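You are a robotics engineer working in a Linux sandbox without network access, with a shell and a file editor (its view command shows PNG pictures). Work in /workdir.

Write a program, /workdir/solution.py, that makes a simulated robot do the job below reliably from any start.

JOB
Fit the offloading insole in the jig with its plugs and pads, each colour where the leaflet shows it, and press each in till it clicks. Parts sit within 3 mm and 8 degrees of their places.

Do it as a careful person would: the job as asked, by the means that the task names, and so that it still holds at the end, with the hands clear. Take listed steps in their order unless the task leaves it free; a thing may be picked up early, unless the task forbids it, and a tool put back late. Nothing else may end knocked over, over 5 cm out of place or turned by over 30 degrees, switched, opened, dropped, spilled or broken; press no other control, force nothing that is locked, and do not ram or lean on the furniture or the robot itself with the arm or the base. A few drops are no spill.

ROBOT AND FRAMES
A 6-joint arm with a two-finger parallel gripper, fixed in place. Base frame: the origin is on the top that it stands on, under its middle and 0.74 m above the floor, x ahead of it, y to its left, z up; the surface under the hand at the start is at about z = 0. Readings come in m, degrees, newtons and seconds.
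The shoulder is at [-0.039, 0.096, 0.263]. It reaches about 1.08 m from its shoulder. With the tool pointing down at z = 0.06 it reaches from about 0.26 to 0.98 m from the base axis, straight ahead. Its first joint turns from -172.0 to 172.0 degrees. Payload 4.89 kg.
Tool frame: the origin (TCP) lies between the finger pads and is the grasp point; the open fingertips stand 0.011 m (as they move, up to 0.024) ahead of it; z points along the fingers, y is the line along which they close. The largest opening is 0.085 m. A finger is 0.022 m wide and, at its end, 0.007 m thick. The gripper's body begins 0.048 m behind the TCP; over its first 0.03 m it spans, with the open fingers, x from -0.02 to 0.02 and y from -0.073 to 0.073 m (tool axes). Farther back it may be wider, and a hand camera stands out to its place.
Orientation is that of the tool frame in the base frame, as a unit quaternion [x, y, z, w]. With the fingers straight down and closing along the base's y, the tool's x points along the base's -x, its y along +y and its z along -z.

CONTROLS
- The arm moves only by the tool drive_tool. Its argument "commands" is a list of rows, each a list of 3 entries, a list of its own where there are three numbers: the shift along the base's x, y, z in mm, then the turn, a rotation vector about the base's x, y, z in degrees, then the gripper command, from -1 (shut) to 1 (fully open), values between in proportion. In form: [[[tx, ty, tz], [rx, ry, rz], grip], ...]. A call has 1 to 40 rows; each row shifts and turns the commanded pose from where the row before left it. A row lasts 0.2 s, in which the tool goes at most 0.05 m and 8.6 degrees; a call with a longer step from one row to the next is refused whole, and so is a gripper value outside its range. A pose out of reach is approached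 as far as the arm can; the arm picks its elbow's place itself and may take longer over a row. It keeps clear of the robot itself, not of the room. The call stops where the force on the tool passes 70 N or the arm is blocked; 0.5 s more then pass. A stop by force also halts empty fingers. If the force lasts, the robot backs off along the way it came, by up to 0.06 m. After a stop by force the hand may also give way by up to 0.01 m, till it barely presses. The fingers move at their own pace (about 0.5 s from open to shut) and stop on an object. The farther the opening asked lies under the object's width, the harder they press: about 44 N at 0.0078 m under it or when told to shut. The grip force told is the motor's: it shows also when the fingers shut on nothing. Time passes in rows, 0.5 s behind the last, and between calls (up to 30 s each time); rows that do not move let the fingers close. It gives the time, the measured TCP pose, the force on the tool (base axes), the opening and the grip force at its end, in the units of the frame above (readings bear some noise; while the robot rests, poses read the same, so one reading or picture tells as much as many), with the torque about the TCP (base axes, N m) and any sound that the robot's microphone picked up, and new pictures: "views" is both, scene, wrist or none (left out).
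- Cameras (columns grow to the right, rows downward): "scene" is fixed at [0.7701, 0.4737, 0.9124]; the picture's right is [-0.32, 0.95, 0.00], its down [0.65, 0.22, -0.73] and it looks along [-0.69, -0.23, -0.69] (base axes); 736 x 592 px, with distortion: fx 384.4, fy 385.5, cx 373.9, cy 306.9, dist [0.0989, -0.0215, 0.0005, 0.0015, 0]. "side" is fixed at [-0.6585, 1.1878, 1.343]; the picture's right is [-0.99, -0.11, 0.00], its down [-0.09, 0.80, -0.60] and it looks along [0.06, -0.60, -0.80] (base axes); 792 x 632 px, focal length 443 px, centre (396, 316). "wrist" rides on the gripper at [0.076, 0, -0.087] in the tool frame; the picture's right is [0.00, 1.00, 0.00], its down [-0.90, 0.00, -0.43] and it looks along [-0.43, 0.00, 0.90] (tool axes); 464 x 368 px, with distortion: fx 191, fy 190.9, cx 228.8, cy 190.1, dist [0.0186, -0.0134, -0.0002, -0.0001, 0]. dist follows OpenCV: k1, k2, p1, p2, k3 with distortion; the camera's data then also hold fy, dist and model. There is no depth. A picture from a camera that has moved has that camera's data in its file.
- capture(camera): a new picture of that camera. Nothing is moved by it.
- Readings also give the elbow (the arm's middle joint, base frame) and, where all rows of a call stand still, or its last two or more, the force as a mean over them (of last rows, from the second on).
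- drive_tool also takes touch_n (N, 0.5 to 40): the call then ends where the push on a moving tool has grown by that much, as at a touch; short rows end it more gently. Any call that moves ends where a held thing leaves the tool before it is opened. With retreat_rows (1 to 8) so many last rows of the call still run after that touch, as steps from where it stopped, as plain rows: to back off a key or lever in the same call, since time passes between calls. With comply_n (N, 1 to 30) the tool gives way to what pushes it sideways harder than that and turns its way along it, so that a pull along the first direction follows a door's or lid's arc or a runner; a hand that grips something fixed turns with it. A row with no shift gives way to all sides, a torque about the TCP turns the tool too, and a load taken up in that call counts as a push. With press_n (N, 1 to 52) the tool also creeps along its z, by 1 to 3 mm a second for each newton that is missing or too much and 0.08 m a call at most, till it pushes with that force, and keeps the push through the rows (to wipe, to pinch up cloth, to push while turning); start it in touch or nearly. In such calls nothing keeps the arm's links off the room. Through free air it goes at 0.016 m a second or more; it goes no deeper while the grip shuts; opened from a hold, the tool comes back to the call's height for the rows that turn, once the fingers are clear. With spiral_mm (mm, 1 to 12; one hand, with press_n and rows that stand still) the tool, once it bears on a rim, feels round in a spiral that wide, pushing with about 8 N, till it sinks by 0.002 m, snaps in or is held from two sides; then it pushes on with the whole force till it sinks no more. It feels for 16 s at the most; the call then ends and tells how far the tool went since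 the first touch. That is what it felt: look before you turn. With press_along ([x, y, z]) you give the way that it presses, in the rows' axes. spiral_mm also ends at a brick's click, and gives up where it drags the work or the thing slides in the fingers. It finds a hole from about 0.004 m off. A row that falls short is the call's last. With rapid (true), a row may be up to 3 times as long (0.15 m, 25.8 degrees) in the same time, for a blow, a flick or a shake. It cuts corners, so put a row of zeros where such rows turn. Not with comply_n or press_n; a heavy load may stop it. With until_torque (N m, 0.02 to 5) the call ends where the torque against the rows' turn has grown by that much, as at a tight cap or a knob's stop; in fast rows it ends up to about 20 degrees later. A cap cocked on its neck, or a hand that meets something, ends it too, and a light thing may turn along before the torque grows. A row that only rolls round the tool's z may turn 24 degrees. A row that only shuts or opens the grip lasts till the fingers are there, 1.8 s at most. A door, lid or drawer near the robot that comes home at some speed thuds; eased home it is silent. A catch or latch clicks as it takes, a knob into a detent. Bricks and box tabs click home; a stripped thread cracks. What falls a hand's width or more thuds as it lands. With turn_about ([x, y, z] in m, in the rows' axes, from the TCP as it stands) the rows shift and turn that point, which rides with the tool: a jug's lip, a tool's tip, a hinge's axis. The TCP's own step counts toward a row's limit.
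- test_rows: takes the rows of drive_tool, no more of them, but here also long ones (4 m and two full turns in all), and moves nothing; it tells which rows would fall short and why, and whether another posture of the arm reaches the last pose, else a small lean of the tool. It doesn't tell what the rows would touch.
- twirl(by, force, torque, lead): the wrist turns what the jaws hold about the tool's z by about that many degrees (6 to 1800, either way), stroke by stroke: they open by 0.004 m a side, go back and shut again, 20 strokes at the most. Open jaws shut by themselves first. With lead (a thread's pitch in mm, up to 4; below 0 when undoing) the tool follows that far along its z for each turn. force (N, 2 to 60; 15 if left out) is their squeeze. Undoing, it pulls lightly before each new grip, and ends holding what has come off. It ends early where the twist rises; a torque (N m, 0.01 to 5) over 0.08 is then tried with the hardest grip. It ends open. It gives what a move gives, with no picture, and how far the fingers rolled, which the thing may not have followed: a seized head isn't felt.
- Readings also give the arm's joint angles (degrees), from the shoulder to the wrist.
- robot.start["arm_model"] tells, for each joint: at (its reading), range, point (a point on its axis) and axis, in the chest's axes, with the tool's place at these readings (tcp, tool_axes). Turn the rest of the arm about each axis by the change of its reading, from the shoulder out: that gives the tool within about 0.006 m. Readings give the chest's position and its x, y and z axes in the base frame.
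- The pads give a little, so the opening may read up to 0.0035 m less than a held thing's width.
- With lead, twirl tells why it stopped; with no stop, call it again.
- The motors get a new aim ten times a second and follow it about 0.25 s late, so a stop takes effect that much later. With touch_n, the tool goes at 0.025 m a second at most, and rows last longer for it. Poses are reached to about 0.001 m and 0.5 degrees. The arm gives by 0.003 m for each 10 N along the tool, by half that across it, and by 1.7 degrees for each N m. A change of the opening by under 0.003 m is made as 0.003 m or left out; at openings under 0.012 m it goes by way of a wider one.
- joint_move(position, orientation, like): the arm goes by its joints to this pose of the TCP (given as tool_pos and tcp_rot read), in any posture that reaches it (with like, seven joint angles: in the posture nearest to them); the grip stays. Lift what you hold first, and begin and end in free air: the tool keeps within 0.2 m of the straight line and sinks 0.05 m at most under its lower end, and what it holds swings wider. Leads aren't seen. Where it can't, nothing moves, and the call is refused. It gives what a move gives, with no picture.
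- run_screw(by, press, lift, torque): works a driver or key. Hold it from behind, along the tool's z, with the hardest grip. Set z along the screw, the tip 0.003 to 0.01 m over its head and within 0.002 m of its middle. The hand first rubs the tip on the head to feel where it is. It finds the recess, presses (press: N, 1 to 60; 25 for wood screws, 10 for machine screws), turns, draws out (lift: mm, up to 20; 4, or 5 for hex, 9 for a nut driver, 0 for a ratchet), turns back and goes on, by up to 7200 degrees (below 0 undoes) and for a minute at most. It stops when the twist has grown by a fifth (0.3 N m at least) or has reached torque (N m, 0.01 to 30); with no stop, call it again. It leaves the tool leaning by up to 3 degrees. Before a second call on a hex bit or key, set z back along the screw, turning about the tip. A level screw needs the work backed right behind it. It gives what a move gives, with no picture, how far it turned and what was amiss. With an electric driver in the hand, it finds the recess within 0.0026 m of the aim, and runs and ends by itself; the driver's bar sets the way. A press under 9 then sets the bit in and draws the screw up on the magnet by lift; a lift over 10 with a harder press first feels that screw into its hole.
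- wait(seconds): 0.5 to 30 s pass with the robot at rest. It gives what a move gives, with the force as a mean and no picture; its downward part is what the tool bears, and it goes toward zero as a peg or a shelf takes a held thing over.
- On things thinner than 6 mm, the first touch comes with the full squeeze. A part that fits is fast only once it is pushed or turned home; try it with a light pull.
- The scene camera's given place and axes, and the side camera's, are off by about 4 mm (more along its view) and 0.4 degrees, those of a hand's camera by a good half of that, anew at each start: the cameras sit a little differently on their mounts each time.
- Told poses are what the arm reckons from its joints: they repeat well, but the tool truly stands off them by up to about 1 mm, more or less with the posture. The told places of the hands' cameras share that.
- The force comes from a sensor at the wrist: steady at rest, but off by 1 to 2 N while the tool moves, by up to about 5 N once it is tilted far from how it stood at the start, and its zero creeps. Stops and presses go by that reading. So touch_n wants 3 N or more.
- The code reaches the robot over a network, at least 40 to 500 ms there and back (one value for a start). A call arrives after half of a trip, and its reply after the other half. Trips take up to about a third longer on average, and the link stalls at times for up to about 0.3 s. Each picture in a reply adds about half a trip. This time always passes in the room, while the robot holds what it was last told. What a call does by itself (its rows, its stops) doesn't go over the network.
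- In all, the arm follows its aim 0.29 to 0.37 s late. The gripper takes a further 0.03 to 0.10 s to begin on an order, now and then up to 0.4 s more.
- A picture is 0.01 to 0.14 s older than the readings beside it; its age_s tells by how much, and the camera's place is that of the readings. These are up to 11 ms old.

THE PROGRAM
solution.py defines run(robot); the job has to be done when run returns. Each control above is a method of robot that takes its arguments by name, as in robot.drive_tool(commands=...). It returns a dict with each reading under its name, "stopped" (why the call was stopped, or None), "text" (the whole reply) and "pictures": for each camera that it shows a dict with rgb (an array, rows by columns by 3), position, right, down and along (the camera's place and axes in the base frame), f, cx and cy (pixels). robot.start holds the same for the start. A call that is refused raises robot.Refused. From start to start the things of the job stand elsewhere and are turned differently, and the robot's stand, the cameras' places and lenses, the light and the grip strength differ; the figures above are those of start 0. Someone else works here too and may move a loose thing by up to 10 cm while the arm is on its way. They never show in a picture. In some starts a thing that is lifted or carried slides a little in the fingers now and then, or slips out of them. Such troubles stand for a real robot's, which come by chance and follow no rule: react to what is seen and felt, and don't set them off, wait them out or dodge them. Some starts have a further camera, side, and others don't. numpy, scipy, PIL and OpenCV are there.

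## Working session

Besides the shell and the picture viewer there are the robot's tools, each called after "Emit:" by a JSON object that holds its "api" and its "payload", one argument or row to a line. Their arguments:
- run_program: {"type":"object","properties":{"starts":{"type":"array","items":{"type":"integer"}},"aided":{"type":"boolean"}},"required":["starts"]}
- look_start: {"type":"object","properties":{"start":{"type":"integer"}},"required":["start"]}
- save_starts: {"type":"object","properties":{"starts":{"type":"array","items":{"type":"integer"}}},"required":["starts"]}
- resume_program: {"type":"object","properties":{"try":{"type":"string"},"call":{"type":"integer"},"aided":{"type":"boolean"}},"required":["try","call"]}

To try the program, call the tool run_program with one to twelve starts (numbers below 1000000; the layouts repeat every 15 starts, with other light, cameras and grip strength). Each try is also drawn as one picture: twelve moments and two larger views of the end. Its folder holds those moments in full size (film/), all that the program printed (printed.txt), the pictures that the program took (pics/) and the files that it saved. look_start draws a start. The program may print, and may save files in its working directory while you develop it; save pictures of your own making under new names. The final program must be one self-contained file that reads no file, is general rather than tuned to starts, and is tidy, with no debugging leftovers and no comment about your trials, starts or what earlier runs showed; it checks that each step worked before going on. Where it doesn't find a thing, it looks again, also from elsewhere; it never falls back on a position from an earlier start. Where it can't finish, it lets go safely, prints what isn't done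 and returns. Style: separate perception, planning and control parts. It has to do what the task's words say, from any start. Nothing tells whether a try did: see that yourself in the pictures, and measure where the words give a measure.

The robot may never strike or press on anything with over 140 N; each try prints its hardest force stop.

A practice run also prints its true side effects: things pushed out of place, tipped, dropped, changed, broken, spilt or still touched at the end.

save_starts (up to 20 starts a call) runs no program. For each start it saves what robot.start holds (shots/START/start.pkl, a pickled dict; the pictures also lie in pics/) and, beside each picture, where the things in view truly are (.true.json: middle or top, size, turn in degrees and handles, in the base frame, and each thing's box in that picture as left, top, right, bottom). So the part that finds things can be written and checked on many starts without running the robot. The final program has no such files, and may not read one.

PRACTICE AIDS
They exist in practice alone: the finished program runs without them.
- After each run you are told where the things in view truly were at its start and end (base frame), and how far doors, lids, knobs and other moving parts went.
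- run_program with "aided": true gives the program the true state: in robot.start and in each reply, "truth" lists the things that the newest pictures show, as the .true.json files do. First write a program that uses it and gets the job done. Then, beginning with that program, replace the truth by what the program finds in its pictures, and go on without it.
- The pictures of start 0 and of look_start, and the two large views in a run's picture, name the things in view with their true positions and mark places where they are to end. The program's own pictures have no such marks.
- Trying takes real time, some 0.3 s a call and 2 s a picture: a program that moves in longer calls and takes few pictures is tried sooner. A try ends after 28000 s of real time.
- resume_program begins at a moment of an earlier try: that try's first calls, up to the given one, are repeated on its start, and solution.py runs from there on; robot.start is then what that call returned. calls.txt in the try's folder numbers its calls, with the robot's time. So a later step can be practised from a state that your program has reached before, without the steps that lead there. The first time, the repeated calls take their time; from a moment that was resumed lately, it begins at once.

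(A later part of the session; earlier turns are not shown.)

View /workdir/pics/m_scene.png

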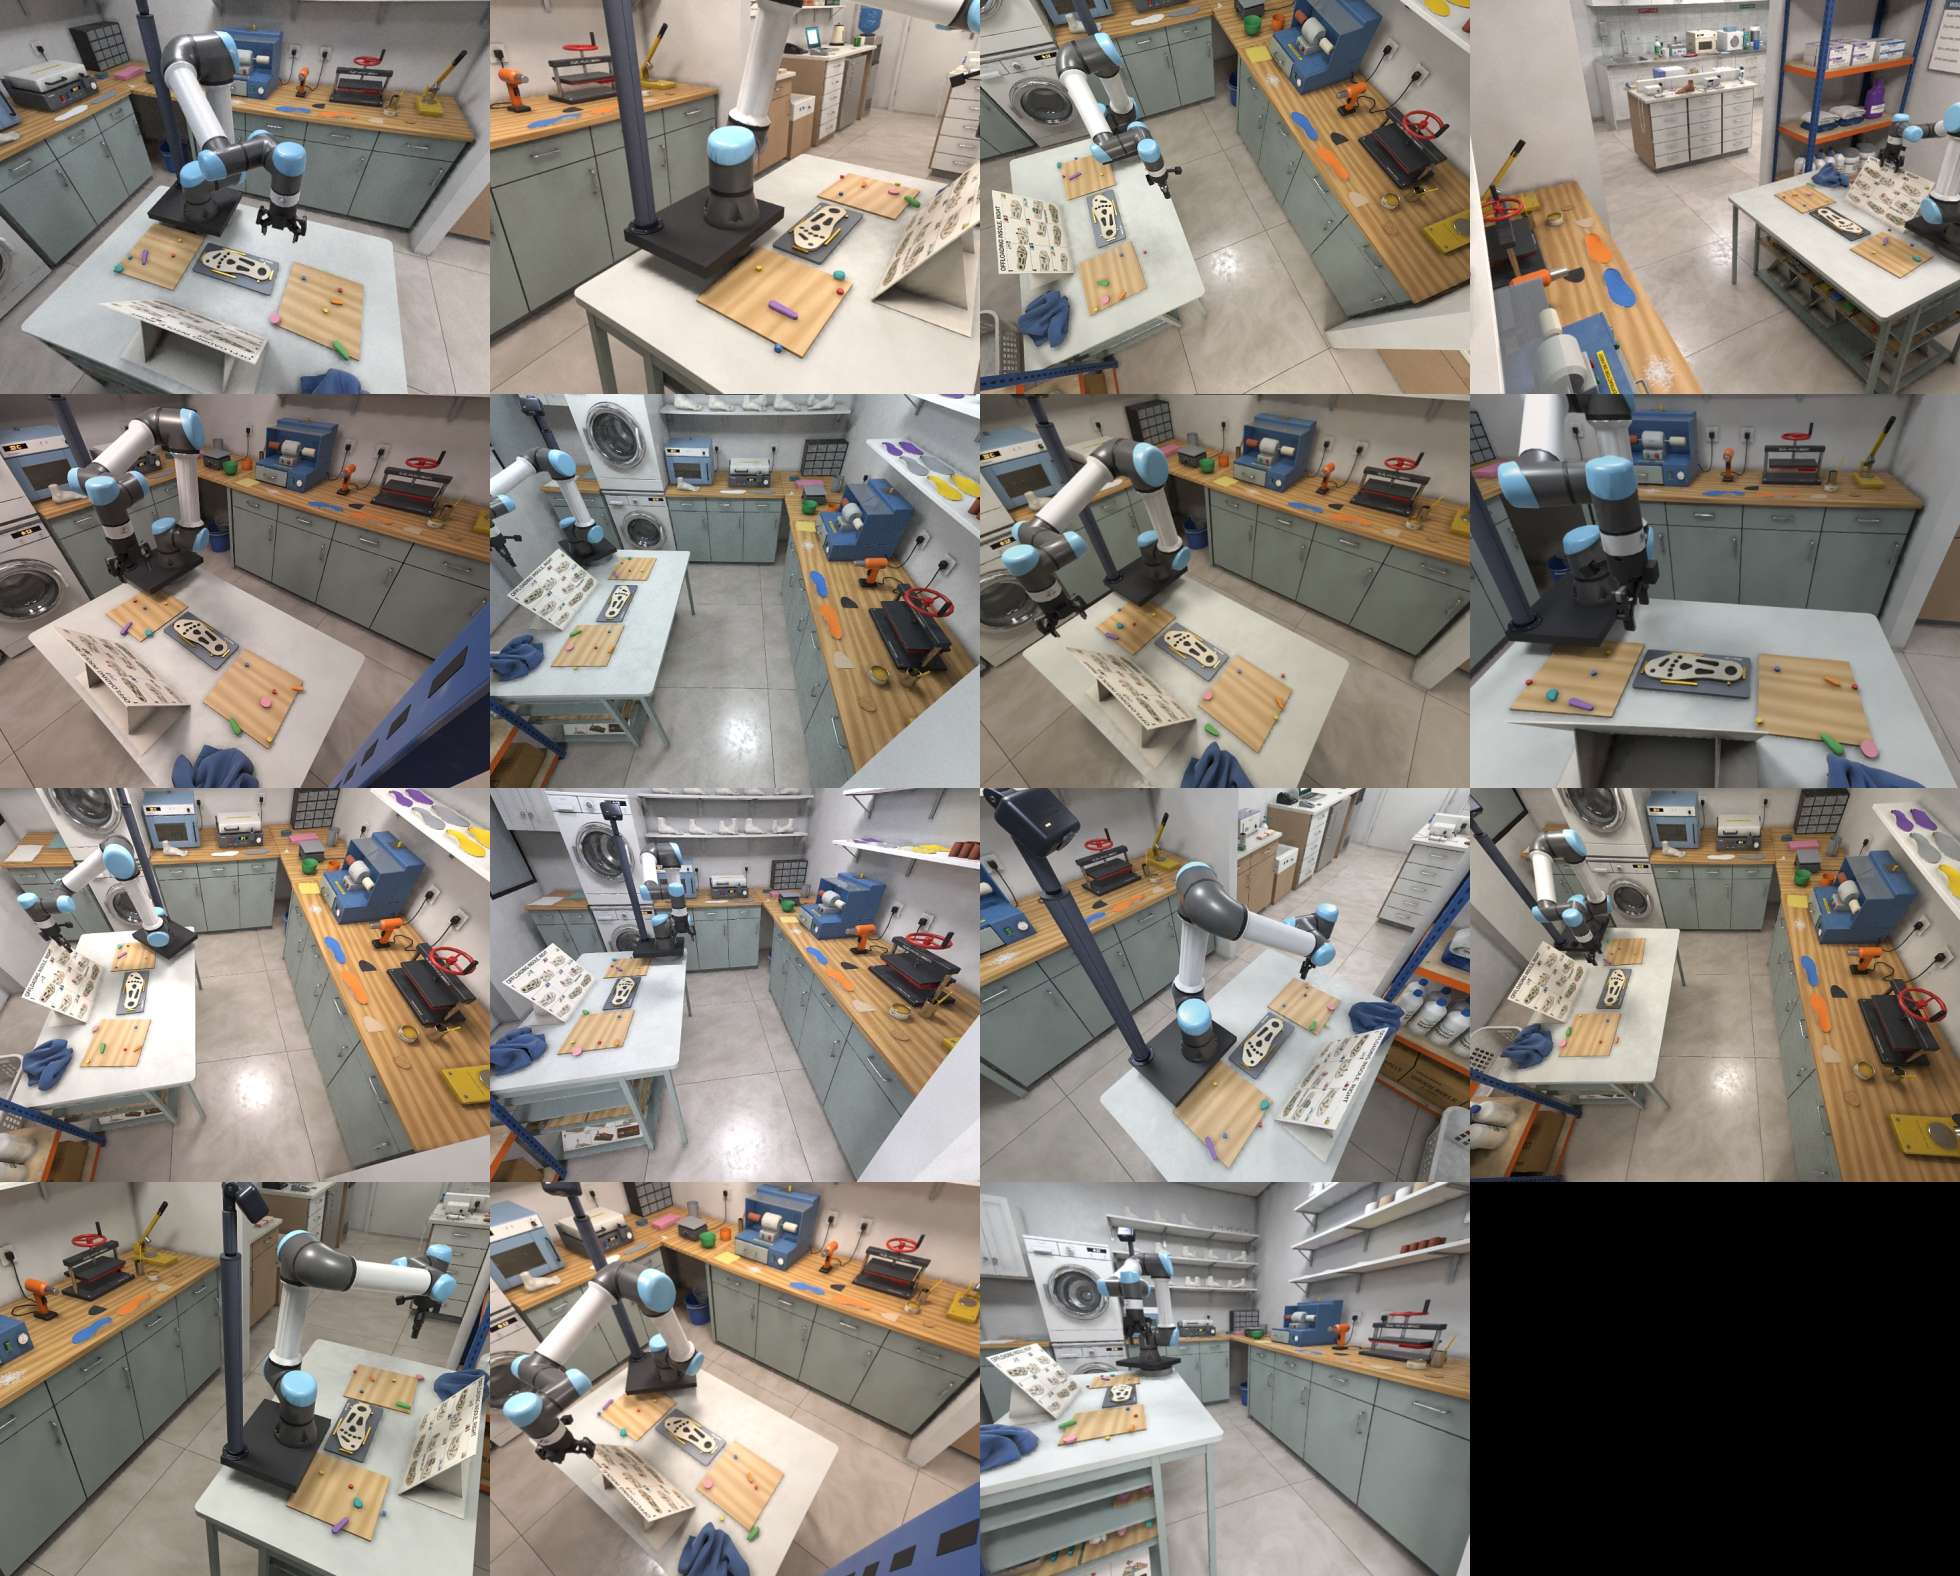

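View /workdir/pics/m_wrist.png

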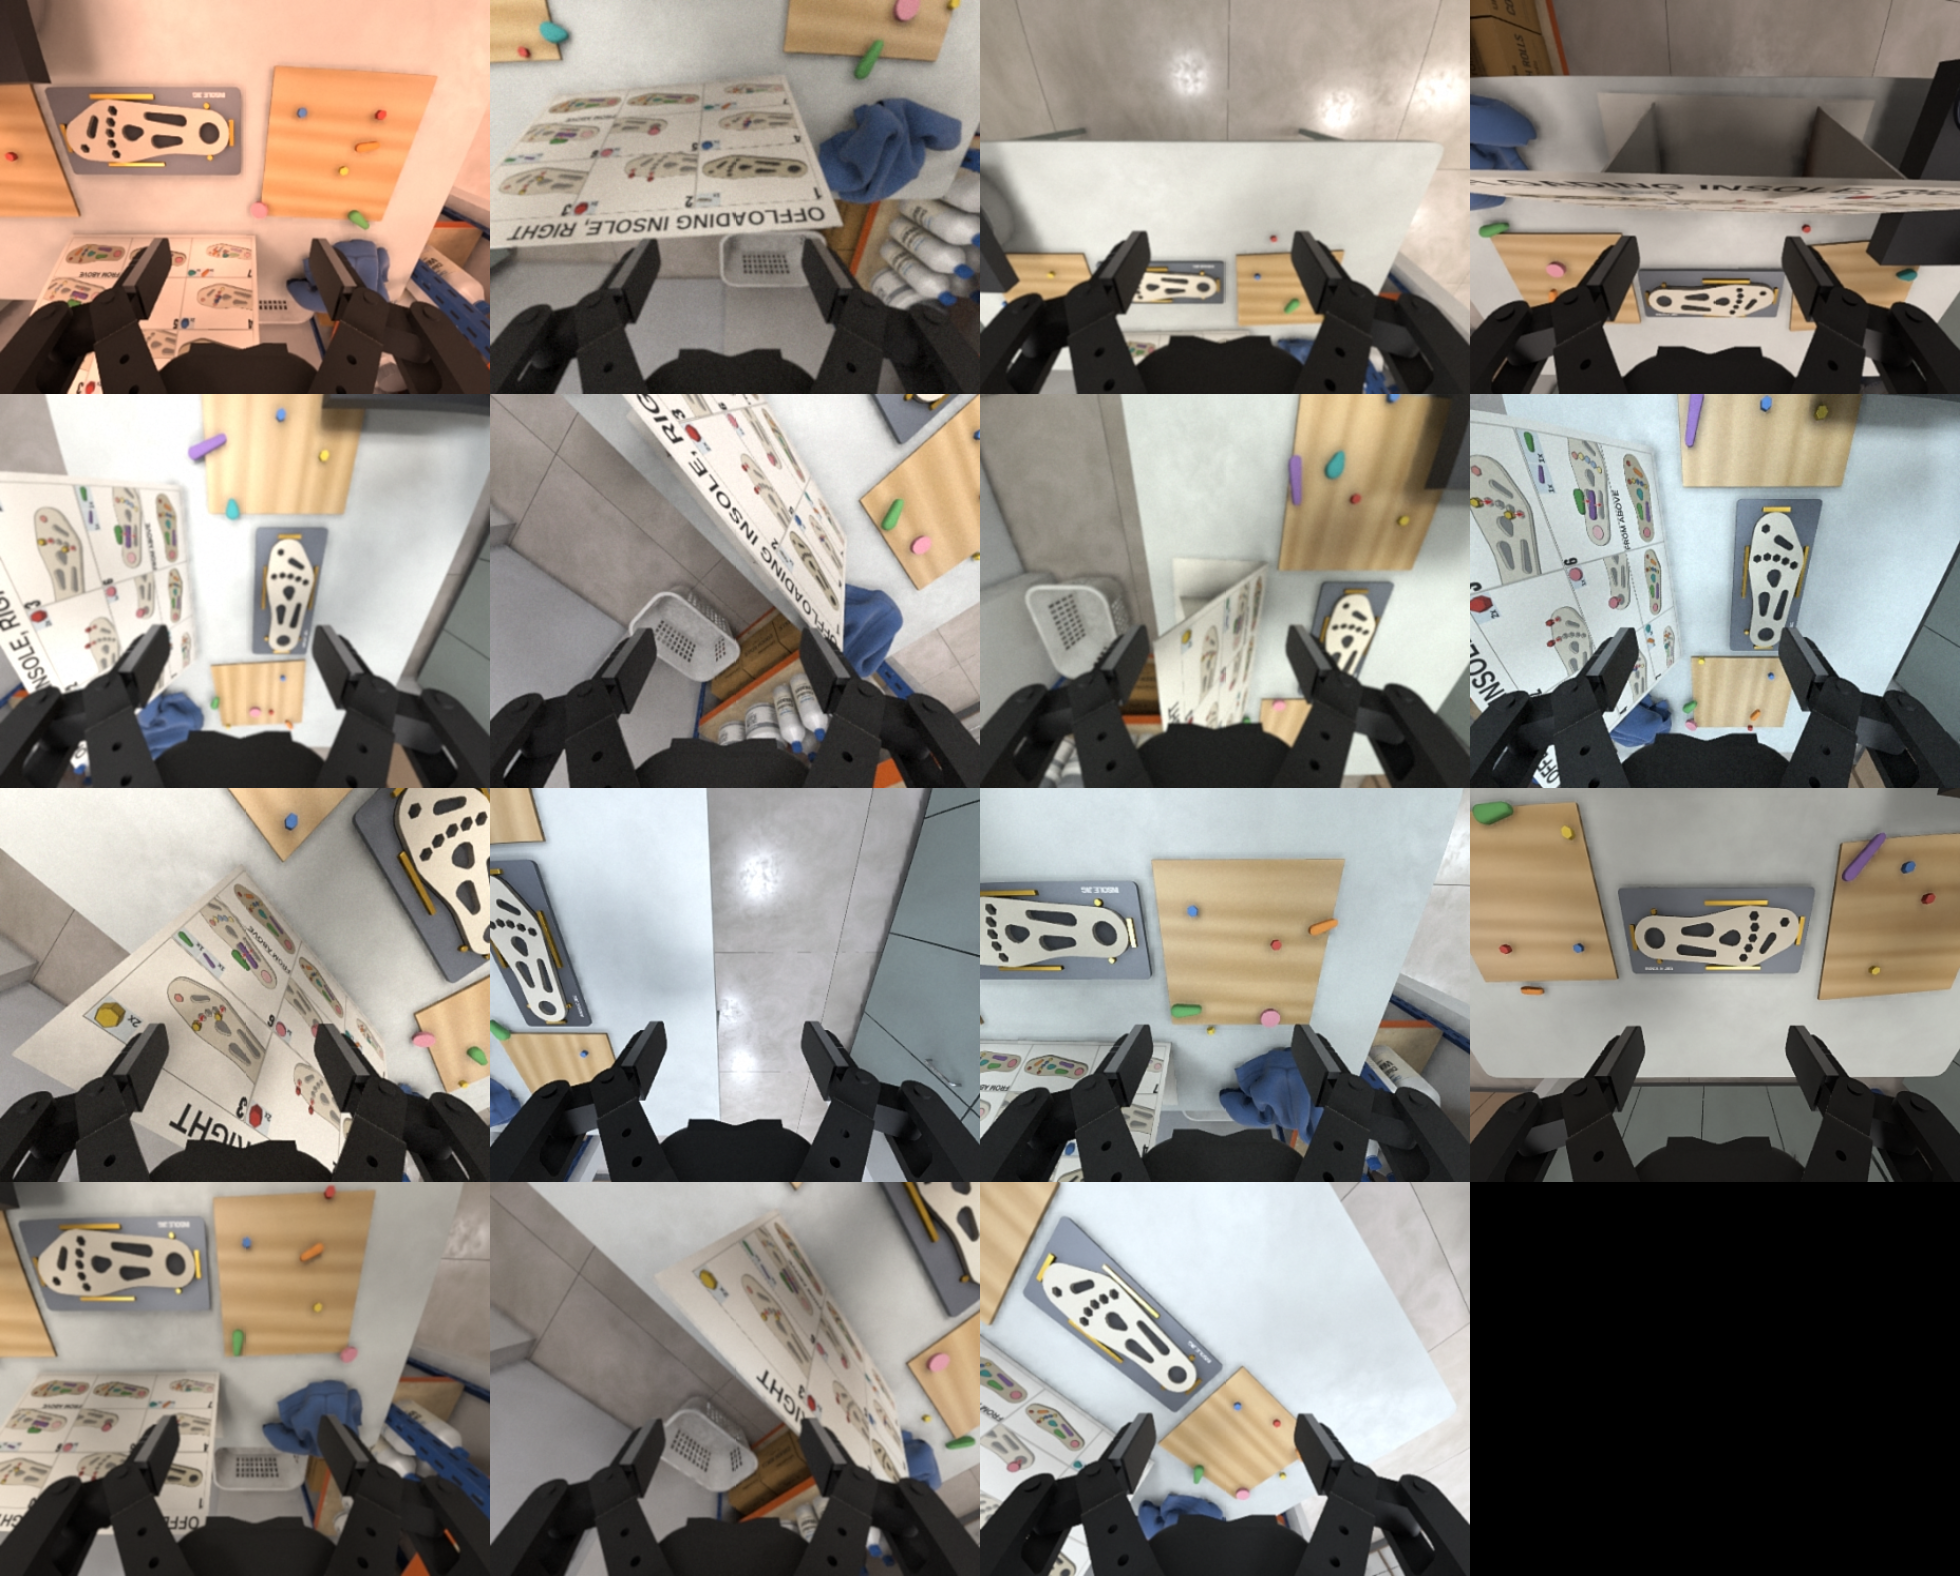

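```bash
cd /workdir; mkdir -p dev; cat > dev/base.py <<'E'
import numpy as np, cv2, pickle
from scipy.spatial.transform import Rotation as Rot
def Rz(a): return Rot.from_euler('z',a,degrees=True).as_matrix()
def Ry(a): return Rot.from_euler('y',a,degrees=True).as_matrix()
def Rx(a): return Rot.from_euler('x',a,degrees=True).as_matrix()
DOWN=np.diag([-1.,1,-1])
CAM=np.array([0.076,0,-0.087])
class A:
    def __init__(s,robot):
        s.r=robot; s.last=robot.start; s.g=1.0; s.log=[]
    @property
    def p(s): return np.array(s.last['tool_pos'])
    @property
    def R(s): return Rot.from_quat(s.last['tcp_rot']).as_matrix()
    def go(s,p,R=None,g=None,step=45,**kw):
        if g is not None: s.g=g
        d=(np.array(p)-s.p)*1000
        rv=np.zeros(3) if R is None else Rot.from_matrix(R@s.R.T).as_rotvec(degrees=True)
        n=max(1,int(np.ceil(max(np.linalg.norm(d)/step,np.linalg.norm(rv)/8))))
        rows=[[list(d/n),list(rv/n),s.g]]*n
        while rows:
            s.last=s.r.drive_tool(commands=rows[:40],**kw); rows=rows[40:]
        if s.last['stopped']: print('STOP',s.last['stopped'])
        return s.last
    def snap(s,tag=''):
        r=s.r.capture(camera='wrist'); pic=r['pictures']['wrist']
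        s.log.append(dict(tag=tag,pic=pic,p=s.p,R=s.R,truth=r.get('truth'),w=s.last['gripper_width']))
        return r
    def save(s): pickle.dump(s.log,open('log.pkl','wb'))
E
cat > dev/e1.py <<'E'
def run(robot):
    a=A(robot)
    print(robot.start['truth'])
    a.go([0.3,0.3,0.33],DOWN)
    print(a.last['text'])
    R=Ry(-29)@DOWN
    for cam in ([0.32,0.215,0.30],[0.43,0.33,0.30],[0.43,0.10,0.30],[0.38,0.215,0.20],[0.38,0.10,0.20],[0.38,0.33,0.20]):
        a.go(np.array(cam)-R@CAM+np.array([-0.02,0,0.0]),R); r=a.snap('leaf'); print(a.p)
    print(r['text'])
    a.go([0.3,0.23,0.25],DOWN)
    R=Ry(20)@DOWN
    for cam in ([0.225,0.23,0.2],[0.225,0.15,0.14],[0.225,0.3,0.14]):
        a.go(np.array(cam)-R@CAM,R); r=a.snap('insole'); print(a.p,a.last['joint angles'])
    print(r['truth'])
    a.go([0.3,0.4,0.15],DOWN)
    for c in ([0.375,0.432],[0.398,0.647],[0.245,0.624],[0.289,0.59]):
        a.go([c[0],c[1],0.05],DOWN); r=a.snap('part'); print(a.p)
    a.go([0.35,0.4,0.15],DOWN);a.go([0.35,-0.1,0.15],DOWN)
    for c in ([0.304,-0.144],[0.383,-0.205]):
        a.go([c[0],c[1],0.05],DOWN); r=a.snap('part'); print(a.p)
    a.save()
E
cat dev/base.py dev/e1.py > solution.py
```

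```text
(no output)
```

Emit:
{"api": "run_program", "payload": {
  "starts": [0],
  "aided": true
}}

```text
start 0: the program ran to its end; ended at 38 s after 35 calls; force stops 0; side effects: none; picture: runs/003_start0/film.png
truly, at the start (base frame, m): heel plug middle [0.375, 0.432, 0.013], turned -105.0 degrees; arch pad middle [0.398, 0.647, 0.016], turned -133.0 degrees; side wedge middle [0.304, -0.144, 0.014], turned 37.0 degrees; forefoot dome middle [0.383, -0.205, 0.015], turned 71.0 degrees; toe bar middle [0.245, 0.624, 0.014], turned -140.0 degrees; soft plug middle [0.263, -0.038, 0.013], turned 58.0 degrees; medium plug middle [0.289, 0.59, 0.013], turned -65.0 degrees; firm plug middle [0.326, -0.199, 0.013], turned -157.0 degrees; firm plug middle [0.189, 0.498, 0.013], turned -78.0 degrees; medium plug middle [0.185, -0.052, 0.013], turned -110.0 degrees; soft plug middle [0.192, 0.633, 0.013], turned -159.0 degrees; offloading insole middle [0.221, 0.23, 0.017], turned -90.0 degrees; insole jig middle [0.225, 0.23, 0.01], turned -90.0 degrees; insole left board middle [0.263, 0.574, 0.004], turned -93.0 degrees; insole leaflet middle [0.537, 0.215, 0.133], turned -90.0 degrees
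truly, at the end (base frame, m): heel plug middle [0.375, 0.432, 0.013], turned -105.0 degrees; arch pad middle [0.398, 0.647, 0.016], turned -133.0 degrees; side wedge middle [0.24, -0.098, 0.014], turned 25.0 degrees; forefoot dome middle [0.383, -0.205, 0.015], turned 71.0 degrees; toe bar middle [0.245, 0.624, 0.014], turned -140.0 degrees; soft plug middle [0.263, -0.038, 0.013], turned 58.0 degrees; medium plug middle [0.289, 0.59, 0.013], turned -65.0 degrees; firm plug middle [0.326, -0.199, 0.013], turned -157.0 degrees; firm plug middle [0.189, 0.498, 0.013], turned -78.0 degrees; medium plug middle [0.185, -0.052, 0.013], turned -110.0 degrees; soft plug middle [0.192, 0.633, 0.013], turned -159.0 degrees; insole right board middle [0.26, -0.092, 0.004], turned -90.0 degrees; insole leaflet middle [0.537, 0.215, 0.133], turned -90.0 degrees
.2995 0.0306] [27.9, 22.5, 0.0, 136.6, 140.8, 81.8, 26.8]
[{'name': 'heel plug', 'centre': [0.375, 0.432, 0.013], 'size': [0.036, 0.036, 0.01], 'yaw': -105.0, 'tilt': 29, 'foot_top_z': [-0.002, 0.027]}, {'name': 'arch pad', 'centre': [0.398, 0.647, 0.016], 'size': [0.057, 0.024, 0.017], 'yaw': -133.0, 'tilt': 0, 'foot_top_z': [0.008, 0.025]}, {'name': 'side wedge', 'centre': [0.304, -0.144, 0.014], 'size': [0.072, 0.023, 0.013], 'yaw': 37.0, 'tilt': 0, 'foot_top_z': [0.008, 0.021]}, {'name': 'forefoot dome', 'centre': [0.383, -0.205, 0.015], 'size': [0.038, 0.028, 0.015], 'yaw': 71.0, 'tilt': 0, 'foot_top_z': [0.008, 0.023]}, {'name': 'toe bar', 'centre': [0.245, 0.624, 0.014], 'size': [0.027, 0.038, 0.013], 'yaw': -140.0, 'tilt': 0, 'foot_top_z': [0.008, 0.021]}, {'name': 'soft plug', 'centre': [0.263, -0.038, 0.013], 'size': [0.016, 0.014, 0.01], 'yaw': 58.0, 'tilt': 0, 'foot_top_z': [0.008, 0.019]}, {'name': 'medium plug',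 'centre': [0.289, 0.59, 0.013], 'size': [0.016, 0.014, 0.01], 'yaw': -65.0, 'tilt': 0, 'foot_top_z': [0.008, 0.019]}, {'name': 'firm plug', 'centre': [0.326, -0.199, 0.013], 'size': [0.016, 0.014, 0.01], 'yaw': -157.0, 'tilt': 0, 'foot_top_z': [0.008, 0.019]}, {'name': 'firm plug', 'centre': [0.189, 0.498, 0.013], 'size': [0.016, 0.014, 0.01], 'yaw': -78.0, 'tilt': 0, 'foot_top_z': [0.008, 0.019]}, {'name': 'medium plug', 'centre': [0.185, -0.052, 0.013], 'size': [0.016, 0.014, 0.01], 'yaw': -110.0, 'tilt': 0, 'foot_top_z': [0.008, 0.019]}, {'name': 'soft plug', 'centre': [0.192, 0.633, 0.013], 'size': [0.016, 0.014, 0.01], 'yaw': -159.0, 'tilt': 0, 'foot_top_z': [0.008, 0.019]}, {'name': 'insole jig', 'centre': [0.225, 0.23, 0.01], 'size': [0.326, 0.148, 0.019], 'yaw': -90.0, 'tilt': 0, 'foot_top_z': [0.0, 0.019]}, {'name': 'offloading insole', 'centre': [0.221, 0.23, 0.017], 'size': [0.286, 0.104, 0.012], 'yaw': -90.0, 'tilt': 0, 'foot_top_z': [0.011, 0.023]}, {'name': 'insole left board', 'centre': [0.263, 0.574, 0.004], 'size': [0.268, 0.27, 0.008], 'yaw': -93.0, 'tilt': 0, 'foot_top_z': [0.0, 0.008]}, {'name': 'insole leaflet', 'centre': [0.537, 0.215, 0.133], 'size': [0.42, 0.193, 0.265], 'yaw': -90.0, 'tilt': 0, 'foot_top_z': [0.0, 0.265]}, {'name': 'insole right board', 'centre': [0.26, -0.092, 0.004], 'size': [0.268, 0.27, 0.008], 'yaw': -90.0, 'tilt': 0, 'foot_top_z': [0.0, 0.008]}]
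[0.375  0.4317 0.0499]
[0.398  0.6474 0.0497]
[0.245  0.6238 0.0502]
[0.289  0.5907 0.0501]
[ 0.3045 -0.1443  0.0504]
[ 0.3833 -0.2045  0.0495]
```

```bash
cd /workdir; ls runs/003_start0 runs/003_start0/pics | tr '\n' ' '; grep -v "^\[{" runs/003_start0/printed.txt | cut -c1-300; head -8 runs/003_start0/calls.txt | cut -c1-200
cat > dev/show.py <<'E'
import pickle,sys,cv2,numpy as np
def show(log,idx,out,scale=2,cols=2,crop=None):
    ims=[]
    for i in idx:
        im=log[i]['pic']['rgb'][...,::-1]
        if crop: im=im[crop[1]:crop[3],crop[0]:crop[2]]
        if log[i]['tag']=='leaf': im=im[::-1,::-1]
        im=cv2.resize(im,None,fx=scale,fy=scale,interpolation=cv2.INTER_CUBIC)
        cv2.putText(im,f"{i} {log[i]['tag']}",(3,14),0,0.5,(0,0,255),1)
        ims.append(im)
    while len(ims)%cols: ims.append(ims[0]*0)
    cv2.imwrite(out,np.vstack([np.hstack(ims[i:i+cols]) for i in range(0,len(ims),cols)]))
if __name__=='__main__':
    log=pickle.load(open(sys.argv[1]+'/log.pkl','rb'))
    show(log,eval(sys.argv[2]),'pics/v.png',*[eval(a) for a in sys.argv[3:]])
E
python3 dev/show.py runs/003_start0 "[1,2,4,5]" 2 2
```

```text
runs/003_start0: calls.txt film film.png log.pkl pics printed.txt solution.py  runs/003_start0/pics: 000_scene.json 000_scene.png 000_side.json 000_side.png 000_wrist.json 000_wrist.png 003_wrist.json 003_wrist.png 006_wrist.json 006_wrist.png 008_wrist.json 008_wrist.png 010_wrist.json 010_wrist.png 013_wrist.json 013_wrist.png 015_wrist.json 015_wrist.png 019_wrist.json 019_wrist.png 021_wrist.json 021_wrist.png 023_wrist.json 023_wrist.png 027_wrist.json 027_wrist.png 029_wrist.json 029_wrist.png 032_wrist.json 032_wrist.png 034_wrist.json 034_wrist.png 039_wrist.json 039_wrist.png 041_wrist.json 041_wrist.png time: 1.4
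tool_pos: [0.2996, 0.3001, 0.3304]
tcp_rot: [0.0, 1.0, 0.002, -0.001]
force: [-0.2, -0.4, -0.6]
ft_torque: [0.06, -0.04, 0.01]
gripper_width: 0.0853
finger_force: 0.1
joint angles: [30.8, -16.4, 0.0, 120.9, 104.5, 89.8, 30.8]
elbow: [-0.0469, -0.055, 0.6709]
joints allow a turn about the tool's z of: [140.0, -200.0]
chest position: [0.0002, 0.0001, 0.263]
chest axes: [[1.0, 0.0, 0.0], [0.0, 1.0, 0.0], [0.0, 0.0, 1.0]]
[0.4089 0.2151 0.2605]
[0.5181 0.33   0.2609]
[0.5189 0.0999 0.2609]
[0.4688 0.2153 0.1608]
[0.4682 0.1    0.1609]
[0.4691 0.3301 0.1603]
taken
[0.2672 0.2299 0.0926] [17.2, 6.2, 0.0, 141.9, 128.3, 84.3, 16.2]
[0.2666 0.1507 0.0347] [2.7, 14.0, 0.0, 151.3, 145.3, 88.3, 2.1]
[0.2659 0.2995 0.0306] [27.9, 22.5, 0.0, 136.6, 140.8, 81.8, 26.8]
[0.375  0.4317 0.0499]
[0.398  0.6474 0.0497]
[0.245  0.6238 0.0502]
[0.289  0.5907 0.0501]
[ 0.3045 -0.1443  0.0504]
[ 0.3833 -0.2045  0.0495]
1 1.4 s drive_tool
2 3.3 s drive_tool
3 3.4 s capture
4 5.1 s drive_tool
5 5.3 s capture
6 7.5 s drive_tool
7 7.6 s capture
8 9.3 s drive_tool
```

View /workdir/pics/v.png

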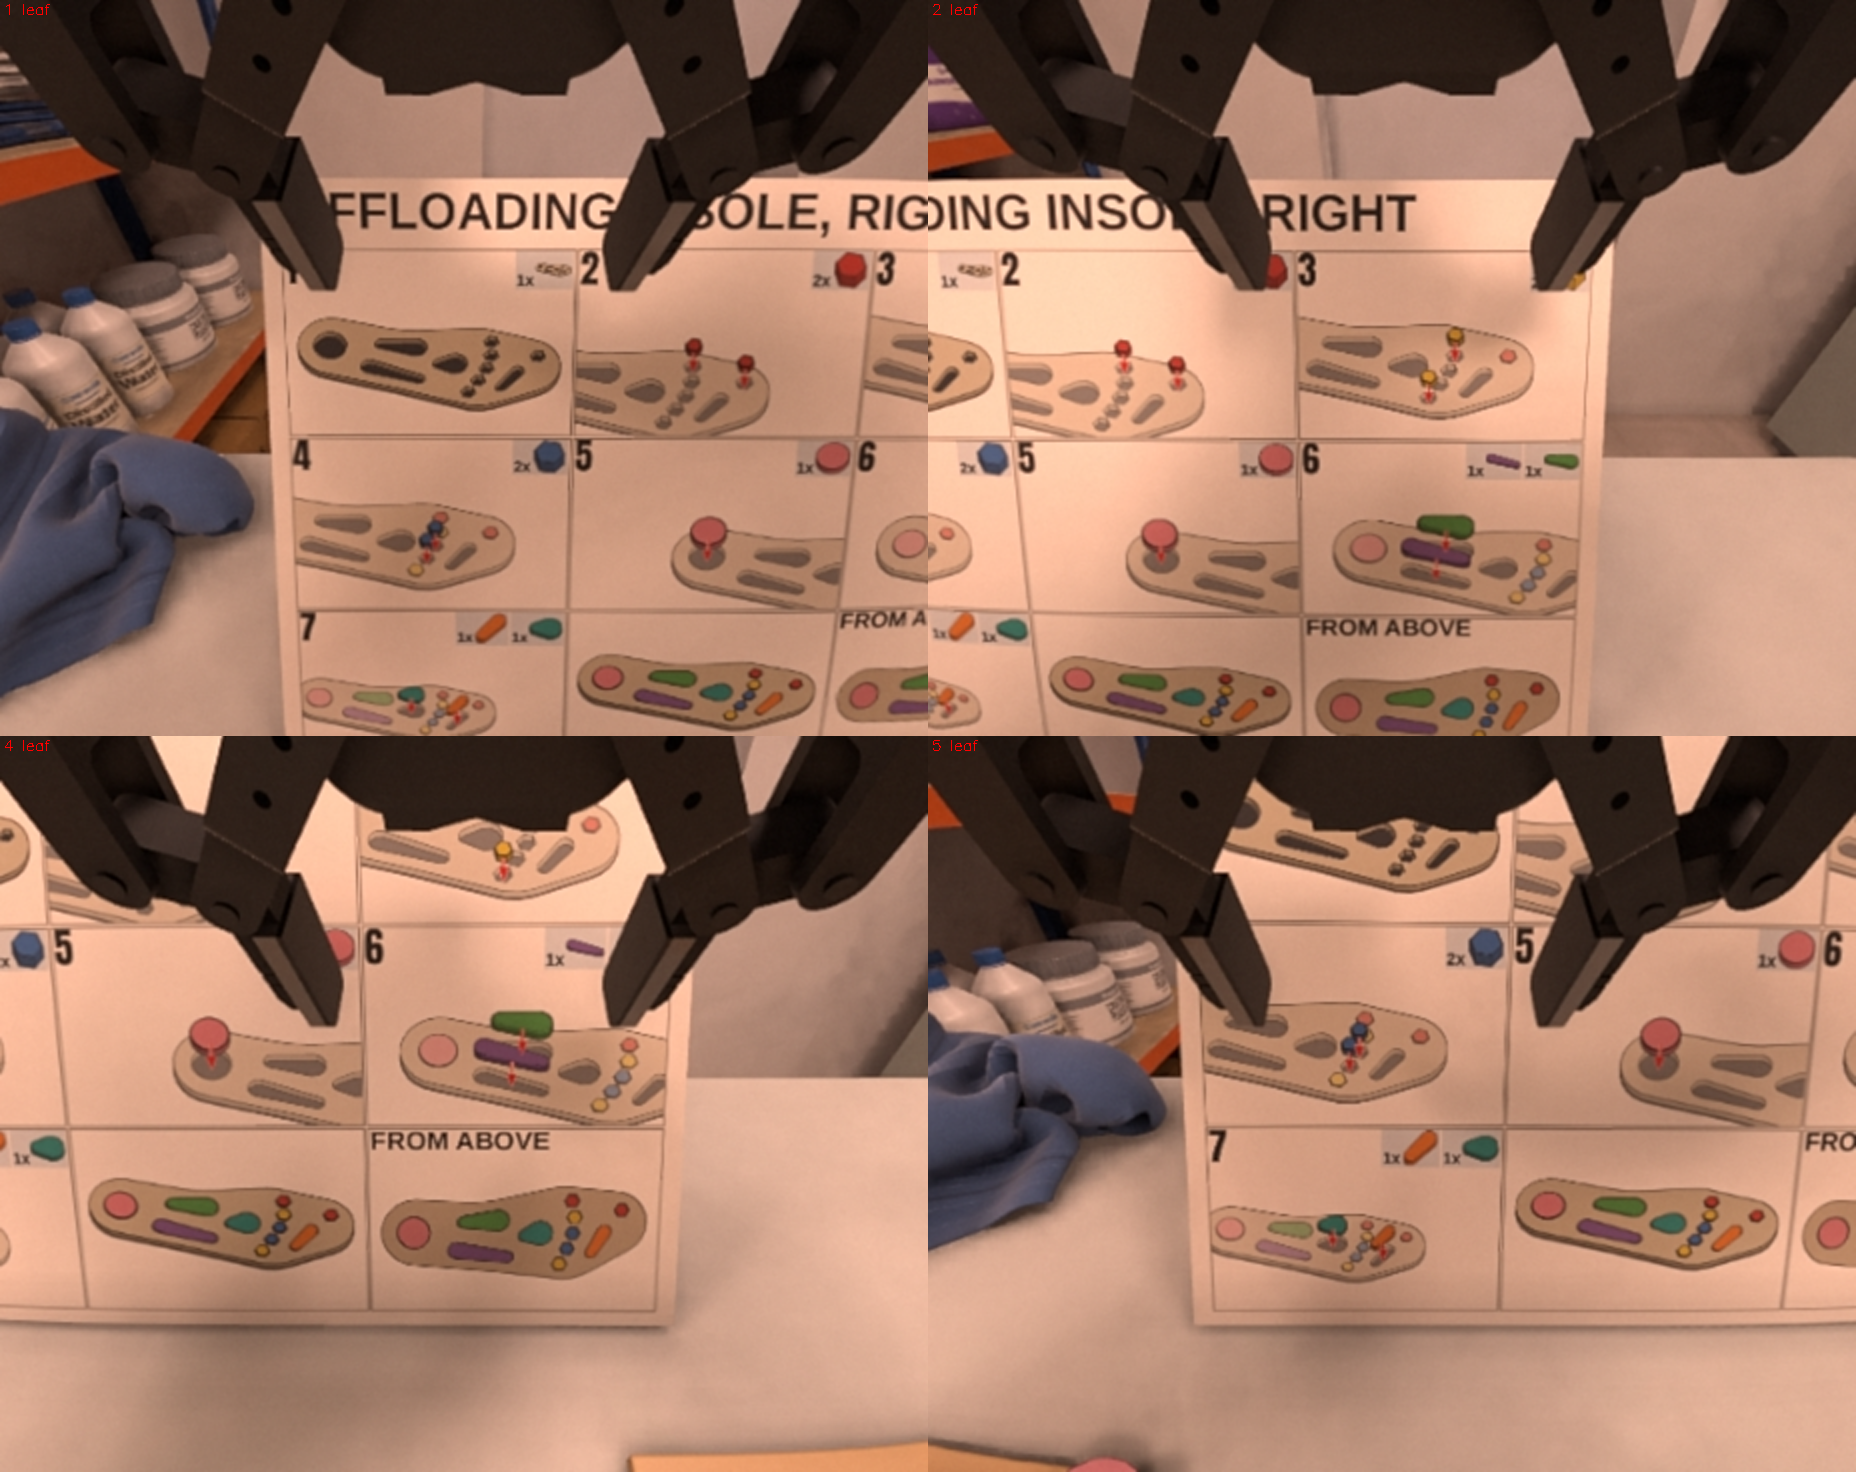

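```bash
cd /workdir; python3 dev/show.py runs/003_start0 "[6,7,8]" 2 3 "(0,0,464,260)"; cp pics/v.png pics/v1.png;  python3 dev/show.py runs/003_start0 "[9,10,11,12,13,14]" 3 3 "(130,90,330,260)"
```

```text
(no output)
```

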